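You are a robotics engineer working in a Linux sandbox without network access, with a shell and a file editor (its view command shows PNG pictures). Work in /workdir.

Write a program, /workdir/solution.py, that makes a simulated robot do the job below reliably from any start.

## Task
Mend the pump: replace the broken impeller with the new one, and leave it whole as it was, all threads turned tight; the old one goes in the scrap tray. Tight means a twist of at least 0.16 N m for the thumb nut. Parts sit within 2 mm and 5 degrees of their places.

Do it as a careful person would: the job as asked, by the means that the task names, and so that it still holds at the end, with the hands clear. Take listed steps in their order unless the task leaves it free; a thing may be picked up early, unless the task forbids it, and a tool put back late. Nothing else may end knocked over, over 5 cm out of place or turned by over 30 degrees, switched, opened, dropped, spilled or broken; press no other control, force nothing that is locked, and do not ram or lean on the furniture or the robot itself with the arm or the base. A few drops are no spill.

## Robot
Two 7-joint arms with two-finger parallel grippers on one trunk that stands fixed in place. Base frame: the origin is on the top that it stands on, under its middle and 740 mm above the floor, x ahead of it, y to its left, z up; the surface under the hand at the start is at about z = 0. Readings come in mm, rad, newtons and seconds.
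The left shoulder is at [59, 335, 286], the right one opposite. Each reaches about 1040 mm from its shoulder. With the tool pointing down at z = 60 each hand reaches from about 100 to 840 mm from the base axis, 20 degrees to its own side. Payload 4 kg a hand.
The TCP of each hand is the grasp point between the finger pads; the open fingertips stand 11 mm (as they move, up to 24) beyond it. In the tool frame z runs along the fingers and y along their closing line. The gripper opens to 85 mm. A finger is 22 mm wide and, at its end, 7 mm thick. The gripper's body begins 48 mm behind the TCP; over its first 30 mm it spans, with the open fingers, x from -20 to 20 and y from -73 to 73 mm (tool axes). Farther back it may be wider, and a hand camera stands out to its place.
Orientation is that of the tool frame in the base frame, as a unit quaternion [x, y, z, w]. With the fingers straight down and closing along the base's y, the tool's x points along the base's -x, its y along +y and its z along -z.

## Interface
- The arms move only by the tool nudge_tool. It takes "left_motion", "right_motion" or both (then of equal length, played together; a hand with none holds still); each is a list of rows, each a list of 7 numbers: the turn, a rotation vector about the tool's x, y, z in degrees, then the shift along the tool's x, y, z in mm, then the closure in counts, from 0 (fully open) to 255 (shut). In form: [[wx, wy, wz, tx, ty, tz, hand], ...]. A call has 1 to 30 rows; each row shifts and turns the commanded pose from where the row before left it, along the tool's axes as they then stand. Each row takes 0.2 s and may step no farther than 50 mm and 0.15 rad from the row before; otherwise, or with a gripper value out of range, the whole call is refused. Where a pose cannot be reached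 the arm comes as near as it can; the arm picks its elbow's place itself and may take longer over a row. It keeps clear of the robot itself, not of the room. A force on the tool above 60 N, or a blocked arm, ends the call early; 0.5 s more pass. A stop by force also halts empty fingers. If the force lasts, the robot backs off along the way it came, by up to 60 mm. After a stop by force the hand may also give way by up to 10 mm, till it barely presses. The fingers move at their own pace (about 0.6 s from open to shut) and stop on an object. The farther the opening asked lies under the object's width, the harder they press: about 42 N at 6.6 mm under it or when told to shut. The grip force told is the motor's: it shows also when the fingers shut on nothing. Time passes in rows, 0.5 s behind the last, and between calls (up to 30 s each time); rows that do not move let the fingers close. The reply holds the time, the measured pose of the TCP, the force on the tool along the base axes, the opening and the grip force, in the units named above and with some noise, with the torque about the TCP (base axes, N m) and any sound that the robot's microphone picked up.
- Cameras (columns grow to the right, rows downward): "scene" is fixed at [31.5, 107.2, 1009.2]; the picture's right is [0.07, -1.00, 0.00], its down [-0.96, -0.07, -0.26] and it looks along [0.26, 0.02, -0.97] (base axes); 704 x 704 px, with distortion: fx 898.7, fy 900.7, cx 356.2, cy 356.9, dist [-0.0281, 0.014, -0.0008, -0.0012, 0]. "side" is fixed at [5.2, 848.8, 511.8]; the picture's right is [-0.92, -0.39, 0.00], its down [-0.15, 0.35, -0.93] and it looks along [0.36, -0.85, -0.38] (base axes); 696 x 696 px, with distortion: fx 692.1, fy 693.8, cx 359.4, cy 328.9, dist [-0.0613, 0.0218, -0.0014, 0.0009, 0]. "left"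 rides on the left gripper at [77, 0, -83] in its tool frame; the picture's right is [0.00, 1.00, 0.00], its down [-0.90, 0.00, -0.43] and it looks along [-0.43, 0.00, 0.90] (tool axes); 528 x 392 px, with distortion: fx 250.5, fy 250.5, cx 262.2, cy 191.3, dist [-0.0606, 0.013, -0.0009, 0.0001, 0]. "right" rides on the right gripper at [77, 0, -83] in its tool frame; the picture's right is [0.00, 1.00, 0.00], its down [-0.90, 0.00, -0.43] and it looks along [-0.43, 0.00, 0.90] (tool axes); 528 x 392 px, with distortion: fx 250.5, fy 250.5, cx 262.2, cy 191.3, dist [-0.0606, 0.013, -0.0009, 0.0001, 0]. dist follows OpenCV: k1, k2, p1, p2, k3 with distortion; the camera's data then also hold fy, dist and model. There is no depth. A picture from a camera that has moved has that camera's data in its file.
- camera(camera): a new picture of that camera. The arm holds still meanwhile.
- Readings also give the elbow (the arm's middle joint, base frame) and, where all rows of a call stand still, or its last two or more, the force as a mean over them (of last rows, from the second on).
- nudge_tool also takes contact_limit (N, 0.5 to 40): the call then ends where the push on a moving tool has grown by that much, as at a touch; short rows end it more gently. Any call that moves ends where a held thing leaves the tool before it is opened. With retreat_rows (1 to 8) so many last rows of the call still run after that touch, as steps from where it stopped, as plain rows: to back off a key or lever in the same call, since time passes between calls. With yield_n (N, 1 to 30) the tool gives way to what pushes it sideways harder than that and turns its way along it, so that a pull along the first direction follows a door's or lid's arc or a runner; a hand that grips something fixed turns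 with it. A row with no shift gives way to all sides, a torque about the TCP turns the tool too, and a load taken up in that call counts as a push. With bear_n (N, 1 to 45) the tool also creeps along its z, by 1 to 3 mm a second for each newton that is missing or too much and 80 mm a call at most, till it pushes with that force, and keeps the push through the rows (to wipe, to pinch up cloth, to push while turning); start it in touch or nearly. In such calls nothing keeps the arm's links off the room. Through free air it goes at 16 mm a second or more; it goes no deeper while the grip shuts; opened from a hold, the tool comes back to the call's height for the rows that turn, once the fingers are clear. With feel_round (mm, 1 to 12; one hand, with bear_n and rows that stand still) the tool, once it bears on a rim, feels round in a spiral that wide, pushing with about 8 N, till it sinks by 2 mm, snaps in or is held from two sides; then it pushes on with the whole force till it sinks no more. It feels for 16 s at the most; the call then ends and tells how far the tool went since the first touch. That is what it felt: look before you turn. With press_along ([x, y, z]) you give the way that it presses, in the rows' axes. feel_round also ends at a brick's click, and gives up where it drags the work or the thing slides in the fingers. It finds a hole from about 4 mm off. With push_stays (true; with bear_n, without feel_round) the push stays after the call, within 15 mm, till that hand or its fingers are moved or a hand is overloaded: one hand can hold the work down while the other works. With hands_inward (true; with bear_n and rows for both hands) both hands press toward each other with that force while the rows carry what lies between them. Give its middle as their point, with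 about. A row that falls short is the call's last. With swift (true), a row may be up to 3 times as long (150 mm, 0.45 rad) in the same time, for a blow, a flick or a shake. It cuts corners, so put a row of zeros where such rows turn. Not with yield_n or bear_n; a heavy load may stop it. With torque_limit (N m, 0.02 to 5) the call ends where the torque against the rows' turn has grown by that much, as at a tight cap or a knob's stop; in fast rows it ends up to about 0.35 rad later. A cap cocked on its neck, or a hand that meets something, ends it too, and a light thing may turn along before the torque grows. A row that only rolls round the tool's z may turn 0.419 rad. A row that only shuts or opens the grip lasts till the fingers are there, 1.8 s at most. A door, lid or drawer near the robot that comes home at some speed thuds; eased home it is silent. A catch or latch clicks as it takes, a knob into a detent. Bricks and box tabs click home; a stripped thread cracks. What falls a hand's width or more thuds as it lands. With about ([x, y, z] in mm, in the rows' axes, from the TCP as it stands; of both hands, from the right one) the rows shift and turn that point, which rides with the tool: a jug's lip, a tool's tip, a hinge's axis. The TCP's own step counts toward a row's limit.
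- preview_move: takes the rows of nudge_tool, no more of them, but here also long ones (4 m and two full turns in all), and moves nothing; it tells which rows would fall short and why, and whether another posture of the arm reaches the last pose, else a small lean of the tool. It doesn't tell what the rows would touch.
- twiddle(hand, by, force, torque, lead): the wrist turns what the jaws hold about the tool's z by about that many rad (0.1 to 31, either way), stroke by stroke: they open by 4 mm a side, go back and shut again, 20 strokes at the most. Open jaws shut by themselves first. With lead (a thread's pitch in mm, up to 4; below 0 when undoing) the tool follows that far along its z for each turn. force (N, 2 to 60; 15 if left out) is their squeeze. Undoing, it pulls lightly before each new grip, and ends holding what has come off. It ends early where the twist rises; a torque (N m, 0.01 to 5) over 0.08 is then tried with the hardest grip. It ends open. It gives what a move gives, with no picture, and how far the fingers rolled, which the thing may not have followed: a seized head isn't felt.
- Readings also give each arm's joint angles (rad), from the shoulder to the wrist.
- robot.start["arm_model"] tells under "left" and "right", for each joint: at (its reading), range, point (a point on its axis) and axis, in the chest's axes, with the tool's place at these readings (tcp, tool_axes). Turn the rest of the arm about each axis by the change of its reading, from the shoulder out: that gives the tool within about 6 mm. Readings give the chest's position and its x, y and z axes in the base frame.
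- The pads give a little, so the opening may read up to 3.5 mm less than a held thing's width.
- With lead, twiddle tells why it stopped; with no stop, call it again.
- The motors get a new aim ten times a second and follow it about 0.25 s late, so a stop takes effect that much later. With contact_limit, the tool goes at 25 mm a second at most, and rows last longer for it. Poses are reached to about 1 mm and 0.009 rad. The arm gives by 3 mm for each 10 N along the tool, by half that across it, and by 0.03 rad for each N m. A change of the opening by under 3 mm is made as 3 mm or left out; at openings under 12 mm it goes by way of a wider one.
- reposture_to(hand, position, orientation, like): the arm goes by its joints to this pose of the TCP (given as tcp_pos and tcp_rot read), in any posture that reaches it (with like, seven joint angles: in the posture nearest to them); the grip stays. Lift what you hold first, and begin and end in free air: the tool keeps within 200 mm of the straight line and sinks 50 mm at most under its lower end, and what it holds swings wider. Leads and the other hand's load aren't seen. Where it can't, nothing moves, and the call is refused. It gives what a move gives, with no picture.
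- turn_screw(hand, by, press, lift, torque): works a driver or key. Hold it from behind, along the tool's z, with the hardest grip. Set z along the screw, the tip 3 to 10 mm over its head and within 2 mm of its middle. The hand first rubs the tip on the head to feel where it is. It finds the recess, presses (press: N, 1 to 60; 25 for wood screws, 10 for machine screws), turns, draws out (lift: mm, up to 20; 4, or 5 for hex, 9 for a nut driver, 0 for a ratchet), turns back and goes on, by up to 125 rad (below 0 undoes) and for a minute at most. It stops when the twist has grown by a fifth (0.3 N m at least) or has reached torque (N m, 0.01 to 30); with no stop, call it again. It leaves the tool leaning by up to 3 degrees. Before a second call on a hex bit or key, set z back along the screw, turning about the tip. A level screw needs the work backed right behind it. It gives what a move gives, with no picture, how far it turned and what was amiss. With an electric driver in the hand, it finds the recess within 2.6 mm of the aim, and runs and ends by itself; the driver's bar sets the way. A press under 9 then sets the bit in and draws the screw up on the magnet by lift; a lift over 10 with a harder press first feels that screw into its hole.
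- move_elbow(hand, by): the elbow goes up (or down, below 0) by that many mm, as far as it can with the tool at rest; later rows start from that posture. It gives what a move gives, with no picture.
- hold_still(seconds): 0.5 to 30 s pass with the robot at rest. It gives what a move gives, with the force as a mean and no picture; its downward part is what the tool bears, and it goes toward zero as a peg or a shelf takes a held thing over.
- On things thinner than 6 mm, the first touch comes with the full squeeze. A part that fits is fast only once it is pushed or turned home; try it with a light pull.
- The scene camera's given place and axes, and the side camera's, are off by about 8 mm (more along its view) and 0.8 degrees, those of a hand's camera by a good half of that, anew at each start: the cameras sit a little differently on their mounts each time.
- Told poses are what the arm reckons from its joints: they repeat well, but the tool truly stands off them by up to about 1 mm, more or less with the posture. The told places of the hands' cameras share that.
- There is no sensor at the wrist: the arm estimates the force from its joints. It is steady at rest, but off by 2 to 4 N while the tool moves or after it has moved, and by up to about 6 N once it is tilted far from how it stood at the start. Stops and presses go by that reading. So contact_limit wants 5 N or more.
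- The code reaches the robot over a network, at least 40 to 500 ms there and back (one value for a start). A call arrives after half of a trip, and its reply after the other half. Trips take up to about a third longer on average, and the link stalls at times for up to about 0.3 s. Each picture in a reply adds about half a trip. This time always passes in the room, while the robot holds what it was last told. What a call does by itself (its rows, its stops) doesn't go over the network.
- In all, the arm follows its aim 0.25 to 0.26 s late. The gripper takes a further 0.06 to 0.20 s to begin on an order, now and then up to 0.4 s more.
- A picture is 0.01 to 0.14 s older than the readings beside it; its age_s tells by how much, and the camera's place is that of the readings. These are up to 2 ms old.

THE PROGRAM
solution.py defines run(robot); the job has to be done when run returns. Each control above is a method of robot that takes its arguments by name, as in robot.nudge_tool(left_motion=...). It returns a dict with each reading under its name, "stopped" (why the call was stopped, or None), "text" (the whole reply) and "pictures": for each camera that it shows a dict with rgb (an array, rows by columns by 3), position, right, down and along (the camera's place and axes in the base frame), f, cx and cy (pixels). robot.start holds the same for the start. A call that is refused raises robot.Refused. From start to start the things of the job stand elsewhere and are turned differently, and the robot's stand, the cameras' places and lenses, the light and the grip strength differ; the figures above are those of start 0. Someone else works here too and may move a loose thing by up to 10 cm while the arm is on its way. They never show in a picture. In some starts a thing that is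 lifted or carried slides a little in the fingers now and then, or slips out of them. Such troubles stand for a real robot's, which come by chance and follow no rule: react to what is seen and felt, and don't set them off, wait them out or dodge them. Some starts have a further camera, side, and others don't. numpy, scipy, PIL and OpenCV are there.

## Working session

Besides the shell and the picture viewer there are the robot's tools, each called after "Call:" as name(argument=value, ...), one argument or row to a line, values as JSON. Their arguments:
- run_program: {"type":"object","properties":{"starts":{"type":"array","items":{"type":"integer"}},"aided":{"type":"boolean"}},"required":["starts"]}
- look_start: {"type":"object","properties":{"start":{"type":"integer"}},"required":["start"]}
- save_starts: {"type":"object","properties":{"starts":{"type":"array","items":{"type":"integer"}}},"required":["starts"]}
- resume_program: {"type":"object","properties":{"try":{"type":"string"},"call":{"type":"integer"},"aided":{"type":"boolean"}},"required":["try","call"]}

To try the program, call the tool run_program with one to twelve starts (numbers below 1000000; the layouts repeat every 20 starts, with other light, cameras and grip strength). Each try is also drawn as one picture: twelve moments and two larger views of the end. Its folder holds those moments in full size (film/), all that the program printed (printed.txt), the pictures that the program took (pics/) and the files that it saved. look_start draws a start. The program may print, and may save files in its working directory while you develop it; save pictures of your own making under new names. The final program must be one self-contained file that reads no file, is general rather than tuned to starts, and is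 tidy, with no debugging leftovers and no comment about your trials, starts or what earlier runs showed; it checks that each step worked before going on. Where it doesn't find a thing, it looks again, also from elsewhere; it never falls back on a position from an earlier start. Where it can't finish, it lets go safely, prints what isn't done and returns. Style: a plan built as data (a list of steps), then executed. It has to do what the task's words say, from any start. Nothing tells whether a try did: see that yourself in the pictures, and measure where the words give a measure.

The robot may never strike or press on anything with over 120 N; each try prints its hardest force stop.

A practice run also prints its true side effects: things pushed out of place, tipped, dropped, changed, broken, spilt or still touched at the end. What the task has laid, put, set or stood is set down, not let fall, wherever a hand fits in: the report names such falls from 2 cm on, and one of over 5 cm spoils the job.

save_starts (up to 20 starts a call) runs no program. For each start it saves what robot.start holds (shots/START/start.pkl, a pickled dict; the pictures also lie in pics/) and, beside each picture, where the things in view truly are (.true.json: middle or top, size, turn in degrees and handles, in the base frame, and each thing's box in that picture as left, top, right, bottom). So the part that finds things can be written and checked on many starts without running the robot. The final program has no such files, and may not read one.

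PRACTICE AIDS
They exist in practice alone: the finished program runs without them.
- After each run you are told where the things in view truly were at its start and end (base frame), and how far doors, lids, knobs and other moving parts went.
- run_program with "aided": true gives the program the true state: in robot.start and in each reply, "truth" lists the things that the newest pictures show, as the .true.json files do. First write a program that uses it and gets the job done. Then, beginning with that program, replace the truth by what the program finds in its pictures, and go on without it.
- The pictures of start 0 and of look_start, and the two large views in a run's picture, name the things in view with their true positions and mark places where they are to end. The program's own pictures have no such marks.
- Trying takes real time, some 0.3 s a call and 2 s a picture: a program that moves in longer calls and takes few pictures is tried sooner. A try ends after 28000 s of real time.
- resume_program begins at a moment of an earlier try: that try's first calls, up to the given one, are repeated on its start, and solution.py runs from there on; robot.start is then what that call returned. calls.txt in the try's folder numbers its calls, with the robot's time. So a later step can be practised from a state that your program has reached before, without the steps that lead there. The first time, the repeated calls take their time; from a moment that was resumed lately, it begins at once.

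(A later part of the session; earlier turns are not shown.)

```bash
cd /workdir; cat src/c_view.py src/d_fit.py
```

```text
# ---------------------------------------------------------------- pictures

def mat_colour(rgb, hint=None):
    """The mat's colour in this picture: its commonest tint, near the hinted one if given."""
    pixels = rgb[::3, ::3].reshape(-1, 3)
    logs = np.log(pixels)
    tints = logs[:, [0, 2]] - logs[:, [1]]
    if hint is None:
        greenish = tints.sum(axis=1) < -0.1
        tint = np.median(tints[greenish], axis=0)
    else:
        tint = np.log(hint[[0, 2]] / hint[1])
    for radius in (0.07, 0.05, 0.04):
        near = (np.linalg.norm(tints - tint, axis=1) < radius) & (pixels[:, 1] > 55)
        if near.mean() < 0.03:
            return hint
        tint = tints[near].mean(axis=0)
    return np.median(pixels[near], axis=0)


class Lens:
    """How a camera differs from what is told of it: its place on its mount and its focal length."""

    def __init__(self):
        self.adjust(np.zeros(7))

    def adjust(self, errors):
        self.errors = np.array(errors)
        self.mount = Pose().nudged(errors[:3], errors[3:6])
        self.zoom = 1 + errors[6] / 100


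class View:
    """A picture with its camera, and its colours measured against the mat's."""

    def __init__(self, picture, lens, mat_hint=None, hiding=()):
        axes = np.array([picture['right'], picture['down'], picture['along']], float).T
        self.told = Pose(picture['position'], axes)
        self.lens = lens
        self.focal = np.array([picture['f'], picture.get('fy', picture['f'])], float)
        self.centre = np.array([picture['cx'], picture['cy']], float)
        self.dist = np.array(picture.get('dist', np.zeros(5)), float)
        rgb = cv2.GaussianBlur(np.asarray(picture['rgb'], np.float32), (0, 0), 0.7) + 4
        self.mat = mat_colour(rgb, mat_hint)
        self.rgb = rgb / self.mat.astype(np.float32)
        self.size = rgb.shape[:2]
        self.hidden = self.paint(hiding, grow=2)
        self.maps = {}

    @property
    def camera(self):
        return self.told * self.lens.mount

    def project(self, points):
        local = self.camera.inverse()(points)
        flat = np.clip(local[..., :2] / np.maximum(local[..., 2:], 1.0), -3, 3)
        k1, k2, p1, p2, k3 = self.dist
        x, y = flat[..., 0], flat[..., 1]
        r2 = np.minimum(x * x + y * y, 2.5)
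        gain = 1 + r2 * (k1 + r2 * (k2 + r2 * k3))
        bent = np.stack([x * gain + 2 * p1 * x * y + p2 * (r2 + 2 * x * x),
                         y * gain + 2 * p2 * x * y + p1 * (r2 + 2 * y * y)], axis=-1)
        return bent * self.focal * self.lens.zoom + self.centre

    def on_level(self, pixel, z):
        """Where a pixel's ray meets the level z."""
        bent = (np.reshape(pixel, (1, 1, 2)) - self.centre) / (self.focal * self.lens.zoom)
        flat = cv2.undistortPoints(bent, np.eye(3), self.dist).ravel()
        camera = self.camera
        ray = camera.axes @ [*flat, 1.0]
        return camera.pos + ray * (z - camera.pos[2]) / min(ray[2], -1e-3)

    def paint(self, solids, grow=0):
        """A mask of the pixels that these convex solids cover."""
        mask = np.zeros(self.size, np.uint8)
        for solid in solids:
            hull = cv2.convexHull(np.round(self.project(solid) * 16).astype(np.int32))
            cv2.fillConvexPoly(mask, hull, 1, shift=4)
        return cv2.dilate(mask, np.ones((2 * grow + 1,) * 2, np.uint8)) > 0

    def shows(self, pixels, margin=3):
        """Which of these pixels lie in the picture and clear of the fingers."""
        limits = np.array(self.size[::-1]) - 1
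        inside = ((pixels >= margin) & (pixels <= limits - margin)).all(axis=-1)
        return inside & ~self.at(self.hidden, pixels)

    def at(self, image, pixels):
        nearest = np.clip(np.round(pixels).astype(int), 0, np.array(self.size[::-1]) - 1)
        return image[nearest[..., 1], nearest[..., 0]]

    def share(self, colour):
        """How much each pixel, from 0 to 1, is of this colour."""
        if colour not in self.maps:
            logs = np.log(self.rgb)
            if colour == 'mat':
                logs = cv2.GaussianBlur(logs, (0, 0), 1.2)
            red, blue = logs[..., 0] - logs[..., 1], logs[..., 2] - logs[..., 1]
            self.maps[colour] = COLOURS[colour](red, blue, logs.mean(axis=2)).astype(np.float32)
        return self.maps[colour]


# Colours by log(red / green), log(blue / green) and log(brightness), all relative to the mat.
COLOURS = {
    'wood': lambda r, b, v: (ramp(r, .14, .24) * ramp(r, .58, .48)
                             * ramp(b, -.08, -.16) * ramp(b, -.65, -.5)),
    'tan': lambda r, b, v: ramp(r, .12, .22) * ramp(b, -.2, -.35) * ramp(b, -.9, -.7),
    'yellow': lambda r, b, v: ramp(b, -.3, -.55) * ramp(r, -.05, .05) * ramp(r, .7, .6),
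    'blue': lambda r, b, v: ramp(b - r, .25, .55) * ramp(r, -.05, -.2) * ramp(b, .03, .12),
    'green': lambda r, b, v: ramp(-r - b, .2, .45) * ramp(r, -.05, -.15) * ramp(b, -.05, -.15),
    'red': lambda r, b, v: ramp(r, .4, .7) * ramp(b, -.4, -.25),
    'white': lambda r, b, v: (np.maximum(ramp(v, .15, .3), ramp(r + b, .05, .11) * ramp(v, -.35, -.15))
                              * ramp(np.hypot(r - .1, b - .03), .26, .18)),
    'mat': lambda r, b, v: (ramp(np.abs(r + b + .01), .085, .065) * ramp(np.abs(r - b - .05), .21, .17)
                            * ramp(v, -.7, -.55) * ramp(v, .6, .5)),
}


# ---------------------------------------------------------------- fitting shapes to pictures

def outline(shape, pose, view):
    """Visible points of the shape's outline and holes: (own points, outward normals, on a hole?)."""
    points, normals, on_hole = [], [], []
    solids = [pose(piece) for piece in shape.pieces]
    for index, piece in enumerate(shape.pieces):
        pixels = view.project(solids[index])
        corners = cv2.convexHull(pixels.astype(np.float32), returnPoints=False).ravel()
        corners = np.r_[corners, corners[0]]
        run = np.r_[0, np.cumsum(np.linalg.norm(np.diff(pixels[corners], axis=0), axis=1))]
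        marks = np.arange(0.7, min(run[-1], 4000), 2.0)
        own, ahead = (np.stack([np.interp(marks + step, run, piece[corners, axis]) for axis in range(3)], 1)
                      for step in (0, 0.2))
        here = view.project(pose(own))
        along = view.project(pose(ahead)) - here
        normal = along[:, ::-1] * [1, -1] / (np.linalg.norm(along, axis=1, keepdims=True) + 1e-9)
        normal *= np.sign(((here - pixels.mean(axis=0)) * normal).sum(axis=1, keepdims=True))
        others = view.paint(solids[:index] + solids[index + 1:] + [pose(cover) for cover in shape.covers])
        keep = ~view.at(others, here + 1.5 * normal) & ~view.at(others, here + 3 * normal)
        points.append(own[keep])
        normals.append(normal[keep])
        on_hole.append(np.zeros(keep.sum(), bool))
    for x, y, z, radius in shape.holes:
        own = circle(radius, z, (x, y), 18 if radius < 6 else 48)
        here = view.project(pose(own))
        along = np.roll(here, -1, axis=0) - np.roll(here, 1, axis=0)
        normal = along[:, ::-1] * [1, -1] / (np.linalg.norm(along, axis=1, keepdims=True) + 1e-9)
        points.append(own)
        normals.append(normal * np.sign(((here.mean(axis=0) - here) * normal).sum(axis=1, keepdims=True)))
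        on_hole.append(np.ones(len(own), bool))
    points, normals, on_hole = (np.concatenate(part) for part in (points, normals, on_hole))
    here = view.project(pose(points))
    keep = view.shows(here - 2 * normals) & view.shows(here + 2 * normals)
    return points[keep], normals[keep], on_hole[keep]


def find_edges(shape, pose, view, reach):
    """For each outline point, the edge of the shape's colour within reach pixels across it."""
    points, normals, on_hole = outline(shape, pose, view)
    if not len(points):
        return points, normals, normals, on_hole, on_hole
    here = view.project(pose(points))
    steps = np.arange(-reach - 2.5, reach + 2.6, 0.5)
    grid = (here[:, None] + steps[None, :, None] * normals[:, None]).astype(np.float32)
    rgb, share = (cv2.remap(image, grid[..., 0], grid[..., 1], cv2.INTER_LINEAR, None, cv2.BORDER_REPLICATE)
                  for image in (view.rgb, view.share(shape.colour)))
    slope = np.linalg.norm(rgb[:, 2:] - rgb[:, :-2], axis=2)[:, 3:-3]
    light = rgb.sum(axis=2)
    leaves = share[:, :-8] - share[:, 8:]
    darkens = ramp(light[:, 1:-7] / light[:, 7:-1], 1.05, 1.5)
    score = np.sqrt(slope) * np.where(on_hole[:, None], darkens, leaves)
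    peak = (slope[:, 1:-1] >= slope[:, :-2]) & (slope[:, 1:-1] > slope[:, 2:])
    offsets = steps[5:-5]
    score = score[:, 1:-1] * peak * np.exp(-0.5 * (offsets / (reach + 1.0)) ** 2)
    rows, best = np.arange(len(points)), score.argmax(axis=1)
    before, top, after = (slope[rows, best + shift] for shift in range(3))
    offset = offsets[best] + 0.25 * np.clip((after - before) / (2 * top - before - after + 1e-9), -1, 1)
    return points, normals, here + offset[:, None] * normals, on_hole, score[rows, best] > 0.06


@dataclass
class Fit:
    pose: Pose
    support: float      # share of the visible outline that lies on an edge
    count: int          # how many points do


def fit(shapes, pose, views, give, reaches=(5, 3, 2, 2), lens_give=(0,) * 7):
    """Fit shapes that share one pose to the views.

    give tells how far each of x, y, z and the turns about them may stray (0 holds it).
    With lens_give, the views' lens is adjusted as well.
    """
    lens = views[0].lens
    give = np.r_[give, 0.3, 0.5, lens_give]
    free = give > 0
    values = np.r_[np.zeros(8), lens.errors]

    def apply(chosen):
        values[free] = chosen
        if free[8:].any():
            lens.adjust(values[8:])
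        return pose.nudged(values[:3], values[3:6])

    def misses(chosen, matches):
        moved, result = apply(chosen), []
        for view, (points, normals, edges, on_hole, found) in matches:
            across = ((view.project(moved(points[found])) - edges[found]) * normals[found]).sum(axis=1)
            result.append(across + np.where(on_hole[found], values[7], values[6]))
        return np.concatenate(result)

    best = values[free]
    for reach in reaches:
        matches = [(view, find_edges(shape, apply(best), view, reach)) for view in views for shape in shapes]
        total = sum(len(match[0]) for _, match in matches)
        if total < 8:
            return Fit(apply(best), 0.0, 0)
        for _ in range(4):
            miss = misses(best, matches)
            slopes = np.stack([misses(best + step, matches) - miss for step in 0.01 * np.eye(len(best))], 1) / 0.01
            weight = 1 / (1 + (miss / (0.25 * reach)) ** 2)
            prior = 1 / give[free] ** 2
            best = best - np.linalg.solve((slopes.T * weight) @ slopes + np.diag(prior),
                                          (slopes.T * weight) @ miss + prior * best)
    count = int((np.abs(misses(best, matches)) < 1.0).sum())
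    return Fit(apply(best), count / total, count)


def match_outline(shape, pose, view, window, turns):
    """Slide the shape's silhouette over the picture, at each of the turns: (score, best pose)."""
    votes = np.where(view.hidden, 0, 2 * view.share(shape.colour) - 1).astype(np.float32)
    anchor = pose(shape.pieces[0].mean(axis=0))
    best = -1.0, pose
    for turn in turns:
        turned = pose.nudged(turn=(0, 0, turn))
        body = view.paint([turned(piece) for piece in shape.pieces])
        if body.sum() < 12:
            continue
        band = int(np.clip(np.sqrt(body.sum()) / 8, 2, 7))
        brush = cv2.getStructuringElement(cv2.MORPH_ELLIPSE, (2 * band + 1,) * 2)
        clear = ~view.paint([turned(cover) for cover in shape.covers])
        inner = body & (cv2.erode(body.astype(np.uint8), brush) == 0) & clear
        outer = ~body & (cv2.dilate(body.astype(np.uint8), brush) > 0) & clear
        stencil = (inner / max(inner.sum(), 1) - outer / max(outer.sum(), 1)).astype(np.float32) / 2
        left, top, wide, high = cv2.boundingRect((inner | outer).astype(np.uint8))
        if not wide:
            continue
        area = np.pad(votes, window)[top:top + high + 2 * window, left:left + wide + 2 * window]
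        scores = cv2.matchTemplate(area, stencil[top:top + high, left:left + wide], cv2.TM_CCORR)
        _, score, _, shift = cv2.minMaxLoc(scores)
        if score > best[0]:
            moved = view.on_level(view.project(anchor) + shift - window, anchor[2])
            best = score, turned.nudged(moved - anchor)
    return best


def vane_yaw(pose, view):
    """An impeller's yaw, from the bright top edges of its vanes."""
    yaws = np.arange(0, 360, 1.5)
    tops = np.stack([circle(radius, 16, count=len(yaws)) for radius in range(10, 22, 2)]) + pose.pos
    pixels = view.project(tops).astype(np.float32)
    light = cv2.remap(view.rgb, pixels[..., 0], pixels[..., 1], cv2.INTER_LINEAR).sum(axis=(0, 2))
    ridge = light - np.maximum(np.roll(light, 7), np.roll(light, -7))
    folded = ndimage.gaussian_filter1d(ridge.reshape(6, -1).sum(axis=0), 1.5, mode='wrap')
    return yaws[folded.argmax()]


UPRIGHT = (30, 30, 0, 0, 0, 0)


def settle_on(shape, pose, view, window):
    """The shape, upright at the pose's height, within window pixels of that pose; or None."""
    turns = [0]
    if shape.period:
        turns = wrap(np.arange(0, shape.period, 6), shape.period)
    score, pose = match_outline(shape, pose, view, window, turns)
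    if score < 0.3:
        return None
    if shape is NEW_IMPELLER:
        pose = fit([shape], pose, [view], UPRIGHT, (4, 2)).pose
        return fit([shape], Pose(pose.pos, yaw=vane_yaw(pose, view)), [view], UPRIGHT, (2, 2))
    return fit([shape], pose, [view], (*UPRIGHT[:5], 20 if shape.period else 0))


def search(shape, view, z, allowed):
    """All places in a view where the shape seems to stand at height z, best first."""
    piece = shape.pieces[0]
    middle = piece.mean(axis=0)[2] + z
    radius = np.linalg.norm(piece[:, :2], axis=1).max()
    scale = radius * view.focal[0] / (view.camera.pos[2] - middle)
    share = np.where(view.hidden, 0, view.share(shape.colour)).astype(np.float32)
    blob = cv2.GaussianBlur(share, (0, 0), 0.6 * scale) - cv2.GaussianBlur(share, (0, 0), 1.2 * scale)
    peaks = np.argwhere((blob == ndimage.maximum_filter(blob, int(scale) + 3)) & (blob > 0.04))
    places = [view.on_level(peak[::-1].astype(float), middle) for peak in
              sorted(peaks, key=lambda peak: -blob[tuple(peak)])]
    fits = [settle_on(shape, Pose([*place[:2], z]), view, int(0.6 * scale) + 3)
            for place in [place for place in places if allowed(place[:2])][:8]]
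    return sorted((found for found in fits if found), key=lambda found: -found.support)
```

```bash
cd /workdir; cat lib1.py e12.py vis.py ds.py mont.py; nproc; free -g
```

```text
import numpy as np, cv2, json, time, pickle
from scipy.spatial.transform import Rotation
np.set_printoptions(precision=2,suppress=True,linewidth=160)
def rot(axis, deg): return Rotation.from_euler(axis, deg, degrees=True).as_matrix()
def attitude(yaw, lean=0.0): return rot('z', yaw) @ rot('y', -lean) @ np.diag([-1., 1., -1.])
def counts(w): return int(round((85 - w) * 3))
def reach(w): return 10.8 + 0.925 * (np.sqrt(57.15 ** 2 - (37.6 - (85 - w) / 2) ** 2) - 43.04)
class Arm:
    def __init__(s, robot, side):
        s.robot, s.side = robot, side; s.read(robot.start); s.grip = 0 if s.width > 80 else 255; s.log=[]
    def read(s, o):
        h = s.side; s.o = o
        s.pos = np.array(o[h + '_tcp_pos'], float); s.axes = Rotation.from_quat(o[h + '_tcp_rot']).as_matrix()
        s.force = np.array(o[h + '_contact_force']); s.torque = np.array(o[h + '_torque']); s.width = o[h + '_grip_width']; s.ff = o[h + '_finger_force']; s.q = np.array(o[h + '_joint angles'])
        yaw, pitch, _ = Rotation.from_matrix(s.axes @ attitude(0).T).as_euler('ZYX', degrees=True)
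        s.yaw, s.lean = (yaw + 270) % 360 - 270, -pitch
        return o
    def play(s, rows, **k):
        for i in range(0, len(rows), 30):
            part = [[float(v) for v in r] for r in rows[i:i + 30]]
            o = s.read(s.robot.nudge_tool(**{s.side + '_motion': part}, **k)); s.grip = part[-1][6]
            if o['stopped']: print('STOP', o['stopped']); break
        return o
    def move(s, *way, step=40, grip=None, **k):
        p, R = s.pos.copy(), s.axes.copy(); rows = []; a = np.r_[s.pos, s.yaw, s.lean]
        g = s.grip if grip is None else grip
        for w in way:
            b = a.copy(); b[:len(w)] = w
            n = int(max(1, np.ceil(np.linalg.norm(b[:3] - a[:3]) / step), np.ceil(np.hypot(*(b - a)[3:]) / 7.8)))
            for i in range(1, n + 1):
                c = a + (b - a) * i / n
                d = np.round(R.T @ (c[:3] - p), 1); t = np.round(Rotation.from_matrix(R.T @ attitude(*c[3:])).as_rotvec(degrees=True), 1)
                rows.append([*t, *d, g]); p = p + R @ d; R = R @ Rotation.from_rotvec(t, degrees=True).as_matrix()
            a = b
        return s.play(rows, **k)
    def hand(s, g): return s.play([[0, 0, 0, 0, 0, 0, g]])
    def cam(s, tag, name=None):
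        o = s.robot.camera(camera=name or s.side); s.truth = o.get('truth'); pic = o['pictures'][name or s.side]
        s.log.append(dict(tag=tag, pic=dict(pic), pos=s.pos.copy(), axes=s.axes.copy(), yaw=s.yaw, lean=s.lean, width=s.width, q=s.q, truth=s.truth, clock=s.o['clock']))
        return pic
    def show(s, tag=''):
        extra = [l for l in s.o['text'].split('\n') if not l.startswith(('left', 'right', 'chest', 'clock', 'stopped'))]
        print(f"{tag:10s} t={s.o['clock']:.1f} p={s.pos} yaw={s.yaw:.1f} lean={s.lean:.1f} F={s.force} w={s.width} ff={s.ff} q={s.q} {extra or ''}")
def run(robot):
    t0=time.time()
    L=Arm(robot,'left'); R=Arm(robot,'right'); K={}
    def see(tag,name=None):
        R.cam(tag,name)
        for t in R.truth:
            if 'centre' in t and t['name'] in ('pump motor','new impeller','scrap tray'):
                if t['name'] in K and (K[t['name']]['centre']!=t['centre'] and (not R.ff>5 or t['name']!='new impeller')): print('  MOVED',tag,t['name'],K[t['name']]['centre'],K[t['name']]['yaw'],'->',t['centre'],t['yaw'],t['tilt'])
                K[t['name']]=t
                if t['name']=='new impeller' and R.ff>5: print('  inhand',tag,(R.axes.T@(np.array(t['centre'])-R.pos)).round(1),'yaw',round((t['yaw']-R.yaw)%360,1),'tilt',t['tilt'],'w',R.width)
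    try:
        L.move([*L.pos[:2],410],[270,440,410]); L.show('left')
        R.move([*R.pos[:2],410])
        R.read(robot.reposture_to(hand='right',position=[380,-150,400],orientation=list(Rotation.from_matrix(attitude(-90)).as_quat()),like=[0.6,0.25,-0.05,1.4,0,1.5,0.6])); R.show('repost')
        see('scene','scene')
        for p in ([400,-190,320,0,-20],[400,130,320,0,-20],[270,-30,320,0,-20]):
            R.move(p); R.show('survey'); see('survey')
        c=K['pump motor']['centre'][:2]
        for yaw in (0,-65,-130,-195):
            R.move([*c,215,yaw,0]); R.show('calib'); see('calib')
        R.move([*c,215,-90,0])
        if 'scrap tray' in K:
            c=K['scrap tray']['centre'][:2]; R.move([*c,215,-90,0]); R.move([c[0],c[1]-30,160,-90,0]); see('tray'); R.move([*R.pos[:2],215])
        S=np.array([60,-335,286.])
        for trial in range(3):
            t=K['new impeller']; c=np.array(t['centre'][:2],float); rad=np.degrees(np.arctan2(*(c-S[:2])[::-1]))
            best=None
            for lean in (0,5,10,15,20,25,30):
                for k in range(-6,7):
                    yaw=t['yaw']+30+60*k
                    if not -200<yaw<25: continue
                    for sg in (-1,1):
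                        A=attitude(yaw,sg*lean); tcp=np.r_[c,8]-A[:,2]*reach(46)
                        if np.linalg.norm(tcp-310*A[:,2]-S)>262:
                            cost=abs(yaw+90)+(sg>0)*0.1
                            if best is None or cost<best[0]: best=(cost,yaw,sg*lean,tcp)
                if best: break
            _,yaw,lean,tcp=best; print('grasp',yaw,lean,tcp)
            A=attitude(yaw,lean); up=tcp-A[:,2]*90
            R.move([*R.pos[:2],215],[*up[:2],215,yaw,lean],up,grip=counts(70)); R.show('over'); see('over')
            if K['new impeller']['centre']!=t['centre']: continue
            R.move(tcp-A[:,2]*25); see('near')
            if K['new impeller']['centre']!=t['centre']: R.move(up); continue
            break
        R.move(tcp,step=4,contact_limit=8); R.hand(255); R.show('grip'); see('held')
        for rep in range(3):
            R.move([*R.pos[:2],80],step=15); see('held')
            R.move([*R.pos[:2],215]); see('held')
            R.move([*K['pump motor']['centre'][:2],215]); see('held')
            R.move([*tcp[:2],215],tcp+[0,0,8]); see('held')
            R.move(tcp-[0,0,4],step=1.5,contact_limit=5); R.show('down')
            if R.width<20: break
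            R.hand(counts(60)); see('put')
            if rep<2: R.hand(255); see('held')
        R.move([*R.pos[:2],215]); see('end')
    finally:
        pickle.dump(R.log,open('log.pkl','wb')); print('real',time.time()-t0,'start',t0)
import glob
exec(''.join(open(f).read() for f in sorted(glob.glob('/workdir/src/[a-d]_*.py'))))
from ds import *
np.set_printoptions(precision=2,suppress=True,linewidth=200)
def mkview(e,mount=None,hint=None):
    tool=Pose(e['pos'],e['axes'])
    return View(e['pic'],mount or Lens(),hint,[tool(s) for s in finger_solids(e['width'])] if e['tag']!='scene' else ())
def truth(e,name): return [t for t in e['truth'] if t['name']==name and 'centre' in t]
def draw(e,view,items,z=1,crop=None):
    im=cv2.resize(bgr(e),None,fx=z,fy=z,interpolation=cv2.INTER_CUBIC)
    for shape,pose in items:
        p,n,ed,h,f=find_edges(shape,pose,view,2)
        if not len(p): continue
        uv=view.project(pose(p))
        for u,q,ok in zip(uv,ed,f):
            good=ok and np.linalg.norm(u-q)<1
            cv2.circle(im,tuple(np.round((u+.5)*z-.5).astype(int)),0 if z<3 else 1,(0,255,0) if good else (0,0,255),-1)
            if ok and not good: cv2.circle(im,tuple(np.round((q+.5)*z-.5).astype(int)),0 if z<3 else 1,(255,0,255),-1)
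    if crop is not None:
        c=view.project(crop[0]); r=crop[1]; x,y=(int(max(0,v-r)*z) for v in c); im=im[y:y+int(2*r*z),x:x+int(2*r*z)]
    return im
def calibrate(L,tag='calib',show=False):
    V=[e for e in L if e['tag']=='survey']; hint=mkview(V[2]).mat; lens=Lens()
    C=[e for e in L if e['tag']==tag]; T=truth(C[0],'pump motor')[0]
    pose=Pose([T['centre'][0]+6,T['centre'][1]-5,0],yaw=T['yaw']+1.5)
    views=[mkview(e,lens,hint) for e in C]
    G=(30,30,0,0,0,10); M=(5,5,10,.5,.5,.5,.6)
    f=fit([BOARD],pose,views,G,(16,10,6),M)
    f=fit([BOARD,THREE_NUTS],f.pose,views,G,(12,8,5,3),M)
    f=fit([BOARD,THREE_NUTS],f.pose,views+[mkview(e,lens,hint) for e in V],G,(6,4,3,2,2),M)
    return f,[mkview(e,lens,hint) for e in C],C,T,hint
import pickle,glob,numpy as np,cv2
from mont import mont
def load(run,s): return pickle.load(open(glob.glob(f'runs/{run}_start{s}/log.pkl')[0],'rb'))
def bgr(e): return np.ascontiguousarray(e['pic']['rgb'][:,:,::-1])
S16=[1,2,3,4,5,6,7,10,11,12,18,19]
import sys,cv2,numpy as np
def mont(ims,cols,out,scale=1.0,labels=None):
    ims=[cv2.imread(i) if isinstance(i,str) else i for i in ims]
    ims=[cv2.resize(i,None,fx=scale,fy=scale,interpolation=cv2.INTER_AREA if scale<1 else cv2.INTER_CUBIC) for i in ims]
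    h=max(i.shape[0] for i in ims); w=max(i.shape[1] for i in ims)
    rows=(len(ims)+cols-1)//cols
    M=np.zeros((rows*h,cols*w,3),np.uint8)
    for k,i in enumerate(ims):
        i=i.copy()
        if labels: cv2.putText(i,str(labels[k]),(4,16),cv2.FONT_HERSHEY_SIMPLEX,0.55,(0,255,255),2)
        M[k//cols*h:k//cols*h+i.shape[0],k%cols*w:k%cols*w+i.shape[1]]=i
    cv2.imwrite(out,M)
if __name__=='__main__':
    out=sys.argv[1]; cols=int(sys.argv[2]); sc=float(sys.argv[3]); f=sys.argv[4:]
    mont(f,cols,out,sc,[x.split('/')[-1][:-4] for x in f])
2
               total        used        free      shared  buff/cache   available
Mem:               3           0           3           0           0           3
Swap:              0           0           0
```

View /workdir/start0/pics/000_scene.png

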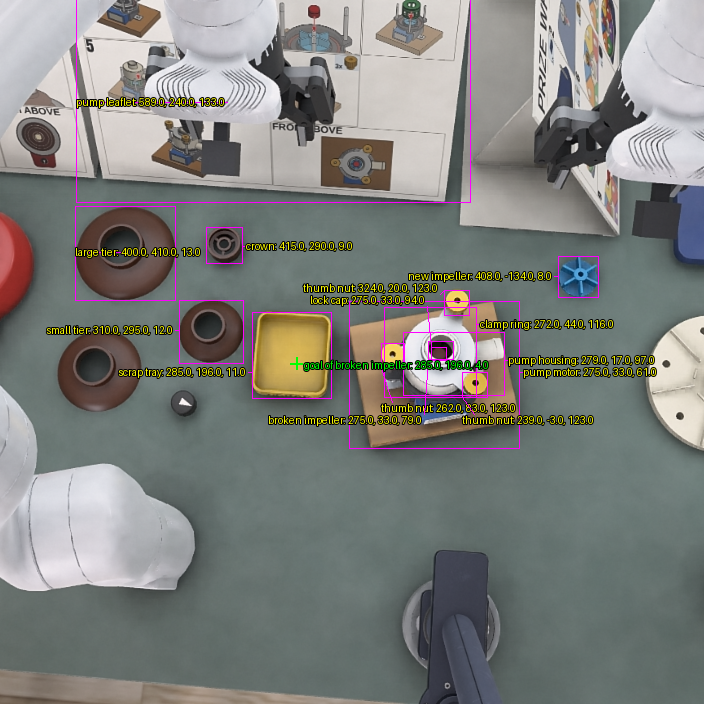

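```bash
cd /workdir; ls runs; ls runs/014*/ runs/014*/pics | head -80; cat e11.py; cat start0/pics/000_scene.true.json 2>/dev/null | head -c 3000; ls shots | head -50
```

```text
002_start0
003_start0
004_start0
005_start0
006_start0
007_start0
008_start0
009_start20
010_start0
011_start0
012_start0
013_start0
014_start0
016_start1
016_start10
016_start11
016_start12
016_start18
016_start19
016_start2
016_start3
016_start4
016_start5
016_start6
016_start7
runs/014_start0/:
calls.txt
film
film.png
pics
printed.txt
solution.py

runs/014_start0/pics:
346_right.json
346_right.png
349_right.json
349_right.png
372_right.json
372_right.png
380_right.json
380_right.png
383_right.json
383_right.png
406_right.json
406_right.png
414_right.json
414_right.png
417_right.json
417_right.png
440_right.json
440_right.png
448_right.json
448_right.png
451_right.json
451_right.png
474_right.json
474_right.png
482_right.json
482_right.png
485_right.json
485_right.png
507_right.json
507_right.png
516_right.json
516_right.png
519_right.json
519_right.png
541_right.json
541_right.png
def trial(R,c,z,zc,yaw,tag,offs):
    for o in offs:
        xy=c+np.array(o[:2]); y=yaw+(o[2] if len(o)>2 else 0)
        R.go([*R.p[:2],zc+4],step=8); R.go([*xy,zc+4],down(y)); e=R.p[:2]-c
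        R.go([*xy,z-3],step=3,contact_limit=6); print(tag,o,'hover off',e,'end off',R.p[:2]-c,'above seat %.1f'%(R.p[2]-z),R.F,bool(R.o['stopped']))
    R.go([*R.p[:2],zc+4],step=8); R.cam(); things(R.truth,['pump motor'])
def run(robot):
    L=Arm(robot,'left'); R=Arm(robot,'right')
    R.upd(robot.reposture_to(hand='right',position=[300,-130,250],orientation=list(Rot.from_matrix(down(-25)).as_quat()),like=[0.6,0.2,-0.2,2.0,0,0.9,1.6]))
    c=np.array([276,34.1]); offs=[(1,0),(-1,0),(0,1.7),(0,-1.7),(2.5,0),(-2.5,0)]
    z=8+tip(46); pick(R,(408,-134),z,46,-25); R.go([*c,200],down(-43)); trial(R,c,z+71,z+96,-43,'imp',offs); R.go([*c,R.p[2]]); R.go([*c,z+68],step=3,contact_limit=6); R.show('in')
    R.width(53); R.go([*c,200]);
    z=3+tip(16); pick(R,(330,-120),z,16,-43); R.go([*c,200]); trial(R,c,z+88.5,z+96,-43,'cap',offs)
    R.go([*c,R.p[2]]); R.go([*c,z+80],step=2,contact_limit=18); R.show('in')
    R.width(26); R.go([*c,200]);
    z=26+tip(58); pick(R,(400.4,160.2),z,58,-43); R.go([*c,200]); trial(R,c,z+66,z+72,-43,'trap',offs); R.go([*c,R.p[2]]); R.go([*c,z+63],step=3,contact_limit=6); R.show('in'); R.width(68); R.go([*c,200])
    z=47+tip(33); pick(R,(399.6,49.5),z,33,-43,230); R.go([*c,230]); trial(R,c,z+66,z+79,-43,'housing',offs[2:]+[(0,0,6),(0,0,-12)]); R.go([*c,R.p[2]],down(-43)); R.go([*c,z+63],step=3,contact_limit=6); R.show('in');  R.width(44); R.go([*c,200]);
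    z=5.5+tip(41); pick(R,(170.5,169.9),z,41,-43); R.go([*c,200]); trial(R,c,z+109,z+127,-43,'ring',offs[2:]+[(0,0,2),(0,0,-3)]); R.go([*c,R.p[2]],down(-43)); R.go([*c,z+106],step=3,contact_limit=6); R.show('in'); R.width(52); R.go([*c,200]);
    s=c+51.5*np.array([np.cos(np.radians(-133)),np.sin(np.radians(-133))])
    z=10+tip(24); pick(R,(200,-130),z,24,-43); R.go([*s,200]); trial(R,s,z+119,z+121,-43,'nut',offs)
0
1
10
11
12
13
14
15
16
17
18
19
2
21
22
23
24
25
26
27
28
29
3
30
31
32
33
34
35
36
37
38
39
4
40
5
6
7
8
9
```

```bash
cd /workdir; for r in 007 008 010 014; do echo $r; ls runs/${r}_start0/pics/*.png | xargs -n1 basename | tr '\n' ' '; echo; done; cat runs/014_start0/pics/346_right.json | head -c 1500; echo; cat lib0.py; python mont.py v/a.png 5 0.62 runs/014_start0/pics/*.png
```

```text
007
140_right.png 143_right.png 155_right.png 159_right.png 166_right.png 170_right.png 174_right.png 180_right.png 183_right.png 196_right.png 200_right.png 206_right.png 210_right.png 214_right.png 221_right.png 224_right.png 236_right.png 240_right.png 247_right.png 251_right.png 255_right.png 
008
262_right.png 272_right.png 275_right.png 285_right.png 291_right.png 295_right.png 302_right.png 305_right.png 312_right.png 316_right.png 320_right.png 324_right.png 328_right.png 334_right.png 338_right.png 
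010
346_right.png 349_right.png 353_right.png 357_right.png 359_right.png 362_right.png 366_right.png 369_right.png 373_right.png 377_right.png 388_right.png 392_right.png 395_right.png 399_right.png 403_right.png 407_right.png 411_right.png 415_right.png 419_right.png 423_right.png 428_right.png 432_right.png 435_right.png 439_right.png 443_right.png 447_right.png 
014
346_right.png 349_right.png 372_right.png 380_right.png 383_right.png 406_right.png 414_right.png 417_right.png 440_right.png 448_right.png 451_right.png 474_right.png 482_right.png 485_right.png 507_right.png 516_right.png 519_right.png 541_right.png 
{"position": [337.0, -100.9, 137.4], "right": [0.4214, 0.9068, 0.0009], "down": [0.8183, -0.3808, 0.4307], "along": [0.391, -0.1807, -0.9025], "f": 250.5, "cx": 262.2, "cy": 191.3, "fy": 250.5, "dist": [-0.0606, 0.013, -0.0009, 0.0001, 0], "model": "radial", "age_s": 0.031}
import numpy as np, cv2, json, time
from scipy.spatial.transform import Rotation as Rot
np.set_printoptions(precision=2,suppress=True,linewidth=160)
DOWN=np.diag([-1.,1.,-1.])
def Rz(a): return Rot.from_euler('z',a,degrees=True).as_matrix()
def Ry(a): return Rot.from_euler('y',a,degrees=True).as_matrix()
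def Rx(a): return Rot.from_euler('x',a,degrees=True).as_matrix()
def down(yaw=0,pitch=0): return Rz(yaw)@Ry(-pitch)@DOWN
class Arm:
    def __init__(s,robot,side):
        s.r=robot; s.side=side; s.grip=0; s.upd(robot.start)
        s.grip=0 if s.w>80 else 255 if s.ff>3 else int(round((85-s.w)*3))
    def upd(s,o):
        s.o=o; h=s.side
        s.p=np.array(o[h+'_tcp_pos'],float); s.R=Rot.from_quat(o[h+'_tcp_rot']).as_matrix()
        s.F=np.array(o[h+'_contact_force']); s.T=np.array(o[h+'_torque']); s.w=o[h+'_grip_width']; s.ff=o[h+'_finger_force']; s.q=np.array(o[h+'_joint angles'])
        return o
    def show(s,tag=''):
        e=Rot.from_matrix(s.R@DOWN.T).as_euler('ZYX',degrees=True)
        extra=[l for l in s.o['text'].split('\n') if not l.startswith(('left','right','chest','clock','stopped'))]
        print(f"{tag:14s} t={s.o['clock']:.1f} p={s.p} ypr={e.round(1)} F={s.F} T={s.T} w={s.w} ff={s.ff} {(s.o['stopped'] or '')[:75]} {extra or ''}")
    def rows(s,way,step=40,ang=0.13,grip=None):
        p,R=s.p.copy(),s.R.copy(); rows=[]
        g=s.grip if grip is None else grip
        for p1,R1 in way:
            p1=np.array(p1,float); p0,R0=p.copy(),R.copy(); rv=Rot.from_matrix(R.T@R1).as_rotvec()
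            n=max(1,int(np.ceil(max(np.linalg.norm(p1-p)/step,np.linalg.norm(rv)/ang))))
            for i in range(1,n+1):
                d=np.round(R.T@(p0+(p1-p0)*i/n-p),1); w=np.round(Rot.from_matrix(R.T@R0@Rot.from_rotvec(rv*i/n).as_matrix()).as_rotvec(degrees=True),1)
                rows.append([*w,*d,g]); p=p+R@d; R=R@Rot.from_rotvec(w,degrees=True).as_matrix()
        return [[float(v) for v in r] for r in rows]
    def play(s,rows,**k):
        for i in range(0,len(rows),30):
            o=s.upd(s.r.nudge_tool(**{s.side+'_motion':rows[i:i+30]},**k)); s.grip=rows[min(i+29,len(rows)-1)][6]
            if o['stopped']: break
        return o
    def go(s,p,R=None,step=40,grip=None,**k):
        return s.play(s.rows([(p,s.R if R is None else R)],step,grip=grip),**k)
    def hand(s,g,n=1): return s.play([[0,0,0,0,0,0,g]]*n)
    def width(s,w,n=1): return s.hand(int(round((85-w)*3)),n)
    def cam(s,name=None): 
        o=s.r.camera(camera=name or s.side); s.truth=o.get('truth'); s.camo=o; return o['pictures'][name or s.side]
    def look_at(s,target,dist,yaw,pitch):
        R=down(yaw,pitch); al=R@np.array([-0.429,0,0.903]); c=np.array(target)-dist*al
        return c-R@np.array([77,0,-83.]),R

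    def tw(s,**k): o=s.upd(s.r.twiddle(hand=s.side,**k)); s.grip=int(round((85-s.w)*3)) if s.ff<2 else 255; return o
    def still(s,t=0.5): return s.upd(s.r.hold_still(seconds=t))
def things(truth,names=None):
    if isinstance(truth,dict):
        truth=truth.get('things',truth)
    for t in truth:
        if 'centre' in t and (t['name'] in (names or ('pump motor','new impeller','coin trap','pump housing','clamp ring','lock cap','thumb nut','broken impeller'))): print('    ',t['name'],t['centre'],t['yaw'],t['tilt'],t['foot_top_z'])
def G(w): return int(round((85-w)*3))
def settle(A,p,Q,n=3,tol=0.2):
    for i in range(n):
        if np.linalg.norm(A.p-p)<tol and Rot.from_matrix(A.R.T@Q).magnitude()<0.003: break
        A.go(p,Q)
def strokes(A,n,sign,deg=180,wopen=33,**k):
    m=int(np.ceil(deg/23.9)); a=deg/m
    for i in range(n):
        rows=[[0,0,0,0,0,0,255]]+[[0,0,sign*a,0,0,sign*a/360,255]]*m+[[0,0,0,0,0,0,255],[0,0,0,0,0,0,G(wopen)]]+[[0,0,-sign*a,0,0,0,G(wopen)]]*m
        A.play(rows,**k); A.show('stroke')
def park(A,xy,z0,zsafe,wopen,Q=None):
    A.go([*A.p[:2],zsafe],step=15); A.go([*xy,zsafe],down() if Q is None else Q); A.go([*xy,z0+6]); A.go([*xy,z0-4],step=1.5,contact_limit=5); A.show('park'); A.width(wopen); A.go([*xy,zsafe])
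def tip(w): return 10.8+0.925*(np.sqrt(57.15**2-(37.6-(85-w)/2)**2)-43.04)
def views(R,c,vs=[(0,-25,150),(0,10,160),(-70,10,160)],zs=200):
    for yaw,pitch,d in vs:
        p,Q=R.look_at(c,d,yaw,pitch); R.go([*R.p[:2],max(R.p[2],zs)]); R.go([*p[:2],max(p[2],zs)],Q,grip=0); o=R.go(p,Q); R.cam()
    R.go([*R.p[:2],max(R.p[2],zs)])
def find(truth,name):
    return [t for t in truth if t['name']==name and 'centre' in t][0]

def pick(R,xy,z,w,yaw,zs=200):
    R.go([*R.p[:2],zs]); R.go([*xy,zs],down(yaw),grip=G(w+10)); R.go([*xy,z+25]); R.cam(); R.go([*xy,z],step=4,contact_limit=8); R.hand(255); R.show('grip'); R.cam(); R.go([*xy,zs],step=20)
def insert(R,xy,z,zc,yaw,tag,zs=200,limit=6):
    R.go([*xy,zs],down(yaw)); R.go([*xy,zc+20]); R.cam(); R.go([*xy,zc+3],step=6); settle(R,np.array([*xy,zc+3]),down(yaw),2,0.35); R.show('hover'); R.cam()
    R.go([*xy,z-3],step=1.2,contact_limit=limit); R.show(tag+' %.1f'%z)
def yaw_of(R): 
    y=Rot.from_matrix(R@DOWN.T).as_euler('ZYX',degrees=True)[0]; return (y+270)%360-270
def turn(A,y):
    y0=yaw_of(A.R); n=int(np.ceil(abs(y-y0)/20))
    if n: A.play([[0,0,round(-(y-y0)/n,1),0,0,0,A.grip]]*n)
```

View /workdir/v/a.png

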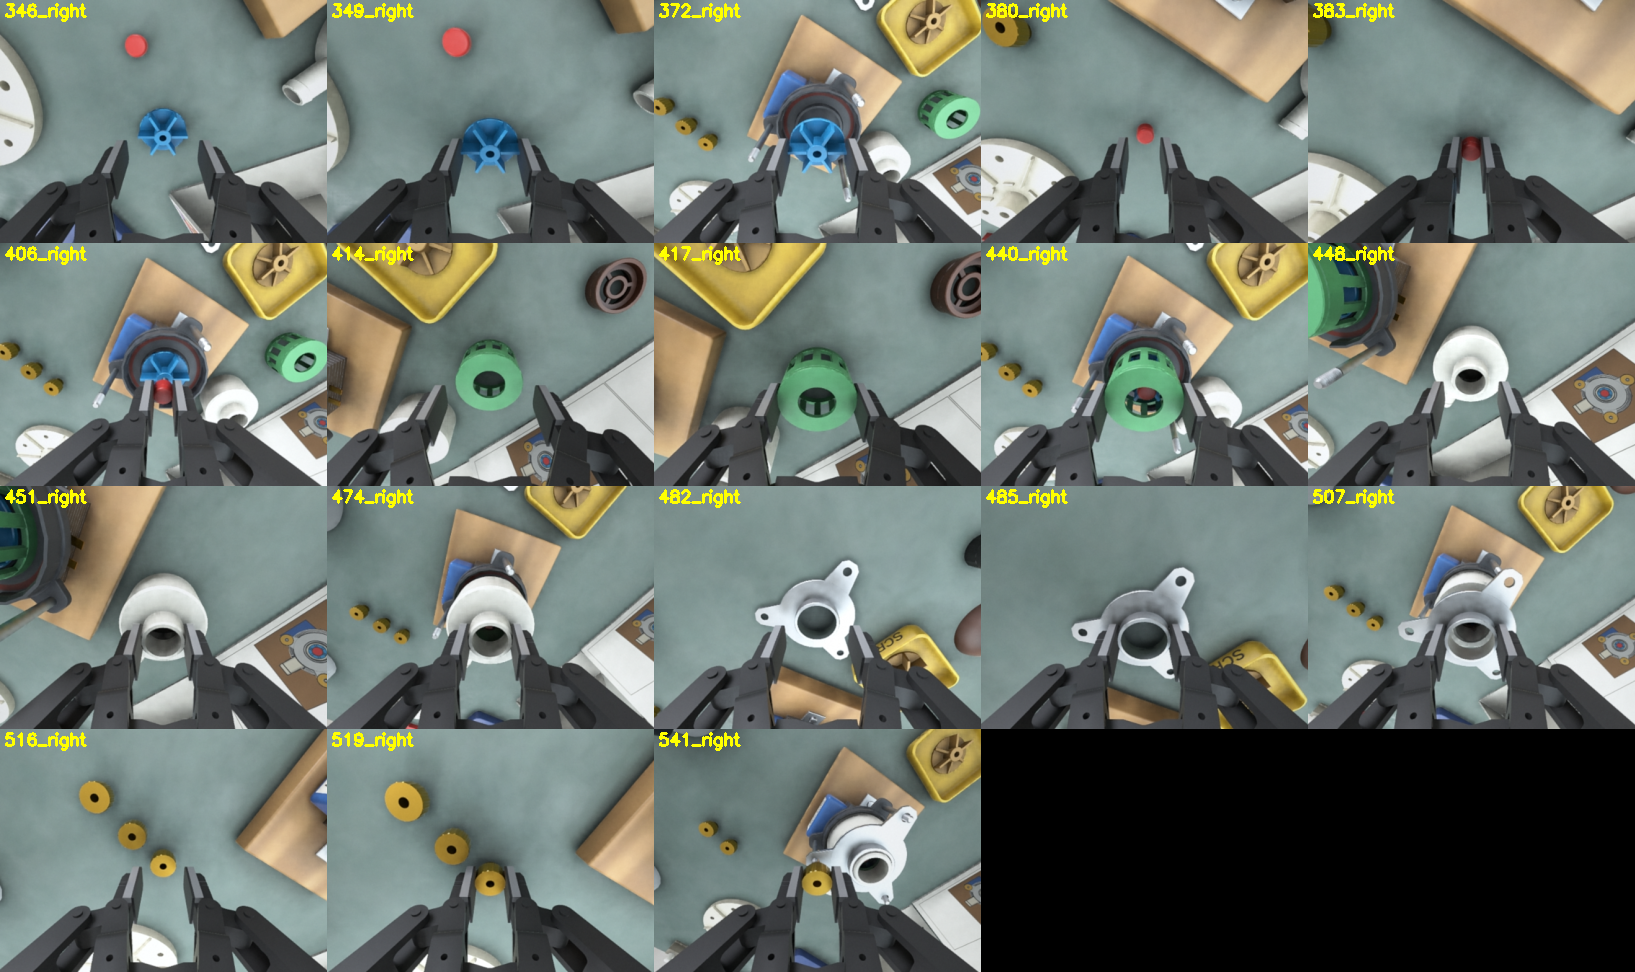

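```bash
cd /workdir; python mont.py v/a.png 6 0.56 runs/007_start0/pics/*.png runs/008_start0/pics/*.png; python mont.py v/b.png 6 0.56 runs/010_start0/pics/*.png; cat glob1.py | head -70; cat runs/008_start0/printed.txt | cut -c1-170 | head -70
```

```text
from vis import *
from scipy.sparse import lil_matrix
data=[]
for si,s in enumerate(S16):
    L=load('016',s); V=[e for e in L if e['tag']=='survey']; hint=mkview(V[2]).mat
    C=[e for e in L if e['tag'] in('calib','survey')]; T=truth(C[3],'pump motor')[0]
    pose=Pose([*T['centre'][:2],0],yaw=T['yaw']); ms=[]
    for e in C:
        v=mkview(e,None,hint); sc,p=match_outline(BOARD,pose,v,25,[0])
        f=fit([BOARD],p,[v],(30,30,20,0,0,5),(8,5,3,2)); 
        if f.support>0.8: ms.append((v,0,find_edges(BOARD,f.pose,v,2)))
        if e['tag']=='calib':
            sc,p=match_outline(THREE_NUTS,pose,v,25,[0]); f=fit([THREE_NUTS],p,[v],(30,30,20,3,3,5),(5,3,2,2))
            pts,n,ed,h,fo=find_edges(THREE_NUTS,f.pose,v,2); ms.append((v,1,(pts,n,ed,h,fo&(pts[:,2]>133.9))))
    data.append((pose,ms))
def res(x,detail=False):
    g=x[:8]; out=[]
    for i,(pose,ms) in enumerate(data):
        q=x[8+12*i:8+12*i+12]; P=pose.nudged((q[0],q[1],0),(0,0,q[2])); M=Pose().nudged(q[3:6],q[6:9])
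        for v,k,(p,n,ed,h,fo) in ms:
            p=p[fo].copy()
            if k==0: p=p*[1+g[0]/85,1+g[1]/70,1+g[2]/18]+[g[3],g[4],0]; sw=q[9]
            else:
                S=np.array(STUDS); c=S[np.argmin(np.linalg.norm(p[:,None,:2]-S[None,:,:2],axis=2),1)]
                d=p-c; d[:,2]=0; p=p+c*g[5]/51.5+[0,0,g[6]]+d*np.where(h[fo],0,g[7]/11.8)[:,None]; sw=np.where(h[fo],q[10],q[9])
            out.append((((v.project(P(p),v.told*M)-v.centre)*(1+q[11]/100)+v.centre-ed[fo])*n[fo]).sum(1)+sw)
        out.append(np.r_[q[:2]/0.7,q[2]/0.3,q[3:6]/4,q[6:9]/0.4,q[9]/0.3]*0.5)
    out.append([g[6]*3])
    return out if detail else np.concatenate(out)
x0=np.zeros(8+12*len(data)); r=res(x0,True); J=lil_matrix((sum(map(len,r)),len(x0))); a=0;j=0
for i,(pose,ms) in enumerate(data):
    n=sum(len(r[j+k]) for k in range(len(ms)+1)); j+=len(ms)+1; J[a:a+n,:8]=1; J[a:a+n,8+12*i:20+12*i]=1; a+=n
J[-1,6]=1
x=least_squares(res,x0,jac_sparsity=J,x_scale='jac',max_nfev=40).x
o=least_squares(res,x,jac_sparsity=J,x_scale='jac',loss='cauchy',f_scale=0.4,max_nfev=60); x=o.x
print('dhalfx dhalfy dz ox oy dstud dznut drnut',x[:8]); print(x[8:].reshape(-1,12)); print('median abs',np.median(np.abs(res(x))))
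cap            t=690.6 p=[276.1  34.6 113.8] ypr=[17.1  0.1 -0.2] F=[ 0.5 -1.1 -0.2] T=[ 0.29 -0.15  0.23] w=28.5 ff=0.0  
grip           t=691.7 p=[276.3  34.3 113.9] ypr=[17.1  0.1 -0.2] F=[ 1.  -2.1  0.2] T=[ 0.24 -0.15  0.18] w=16.0 ff=41.6  
pull           t=694.2 p=[276.3  34.2 113.9] ypr=[17.1  0.1 -0.1] F=[ 0.8 -0.5 -2.9] T=[ 0.27 -0.15  0.17] w=16.0 ff=41.6  
pull           t=696.4 p=[276.2  34.7 116. ] ypr=[17.1  0.1 -0.2] F=[ 0.6 -0.6 -0.3] T=[ 0.12 -0.25  0.06] w=16.0 ff=41.7  ['heard: pop']
pull           t=697.9 p=[276.2  34.8 117. ] ypr=[17.1  0.1 -0.2] F=[ 0.6 -0.5 -0.6] T=[ 0.12 -0.28  0.05] w=16.0 ff=41.9  
pull           t=699.4 p=[276.1  34.6 117.8] ypr=[17.1  0.1 -0.2] F=[ 0.8 -0.7 -0.4] T=[ 0.19 -0.24  0.05] w=16.0 ff=41.6  
pull           t=700.9 p=[276.2  34.8 118.8] ypr=[17.1  0.1 -0.2] F=[ 0.9 -0.6 -0.3] T=[ 0.2  -0.16  0.06] w=16.0 ff=42.3  
pull           t=702.3 p=[276.1  34.6 119.7] ypr=[17.1  0.1 -0.2] F=[ 0.4 -1.  -0.3] T=[ 0.21 -0.18  0.06] w=16.0 ff=41.7  
pull           t=703.8 p=[276.1  34.8 120.8] ypr=[17.1  0.1 -0.2] F=[ 0.4 -0.9 -0.2] T=[ 0.23 -0.15  0.09] w=16.0 ff=41.9  
pull           t=705.3 p=[276.2  34.6 121.7] ypr=[17.1  0.1 -0.2] F=[ 0.6 -0.8 -0.6] T=[ 0.2  -0.11  0.02] w=16.0 ff=41.6  
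     pump motor [276.0, 34.0, 61.0] -73.0 0 [0.0, 121.0]
     lock cap [276.0, 34.0, 102.0] -73.0 0 [95.0, 108.0]
lift           t=708.1 p=[275.6  33.1 139. ] ypr=[17.1  0.1 -0.1] F=[ 0.3  0.  -1.1] T=[ 0.04 -0.15 -0.05] w=16.0 ff=41.6  
park           t=718.4 p=[ 330.1 -119.7   26.5] ypr=[17.  -0.2 -0. ] F=[ 0.2 -0.5 -0.5] T=[ 0.2  -0.11  0.2 ] w=16.0 ff=41.4 stopped in row 8 (right hand): the force on t
imp            t=743.6 p=[275.8  34.7  99.3] ypr=[-43.    0.2  -0.2] F=[-0.4 -0.5  0.3] T=[ 0.11 -0.16  0.22] w=56.6 ff=0.6 stopped in row 6 (right hand): the force on th
grip           t=745.2 p=[275.8  34.   99.6] ypr=[-43.1   0.2  -0.1] F=[-0.4 -0.7 -0.2] T=[ 0.17 -0.18  0.18] w=46.0 ff=41.7  
lift           t=748.3 p=[275.9  34.1 120.3] ypr=[-43.1   0.2  -0.1] F=[-0.2  0.1 -0.8] T=[-0.02 -0.16  0.05] w=46.0 ff=41.8  
park           t=757.2 p=[285.4 197.   32.6] ypr=[-0.1 -0.1 -0.1] F=[ 0.6 -0.2  1.5] T=[ 0.05 -0.15  0.19] w=46.0 ff=41.5 stopped in row 5 (right hand): the force on the 
     pump motor [276.0, 34.0, 61.0] -73.0 0 [0.0, 121.0]
     new impeller [408.0, -134.0, 8.0] -175.0 0 [0.0, 16.0]
     coin trap [400.0, 160.0, 20.0] -73.0 0 [0.0, 39.0]
     pump housing [403.0, 34.0, 31.0] -74.0 0 [0.0, 61.0]
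     clamp ring [167.0, 181.0, 8.0] -73.0 0 [0.0, 15.0]
     lock cap [330.0, -120.0, 7.0] -73.0 0 [0.0, 13.0]
     thumb nut [161.0, -129.0, 11.0] -20.0 0 [0.0, 21.0]
     thumb nut [121.0, -127.0, 11.0] -13.0 0 [0.0, 21.0]
     thumb nut [200.0, -130.0, 11.0] -75.0 0 [0.0, 21.0]
     broken impeller [285.0, 197.0, 12.0] -30.0 0 [4.0, 20.0]
```

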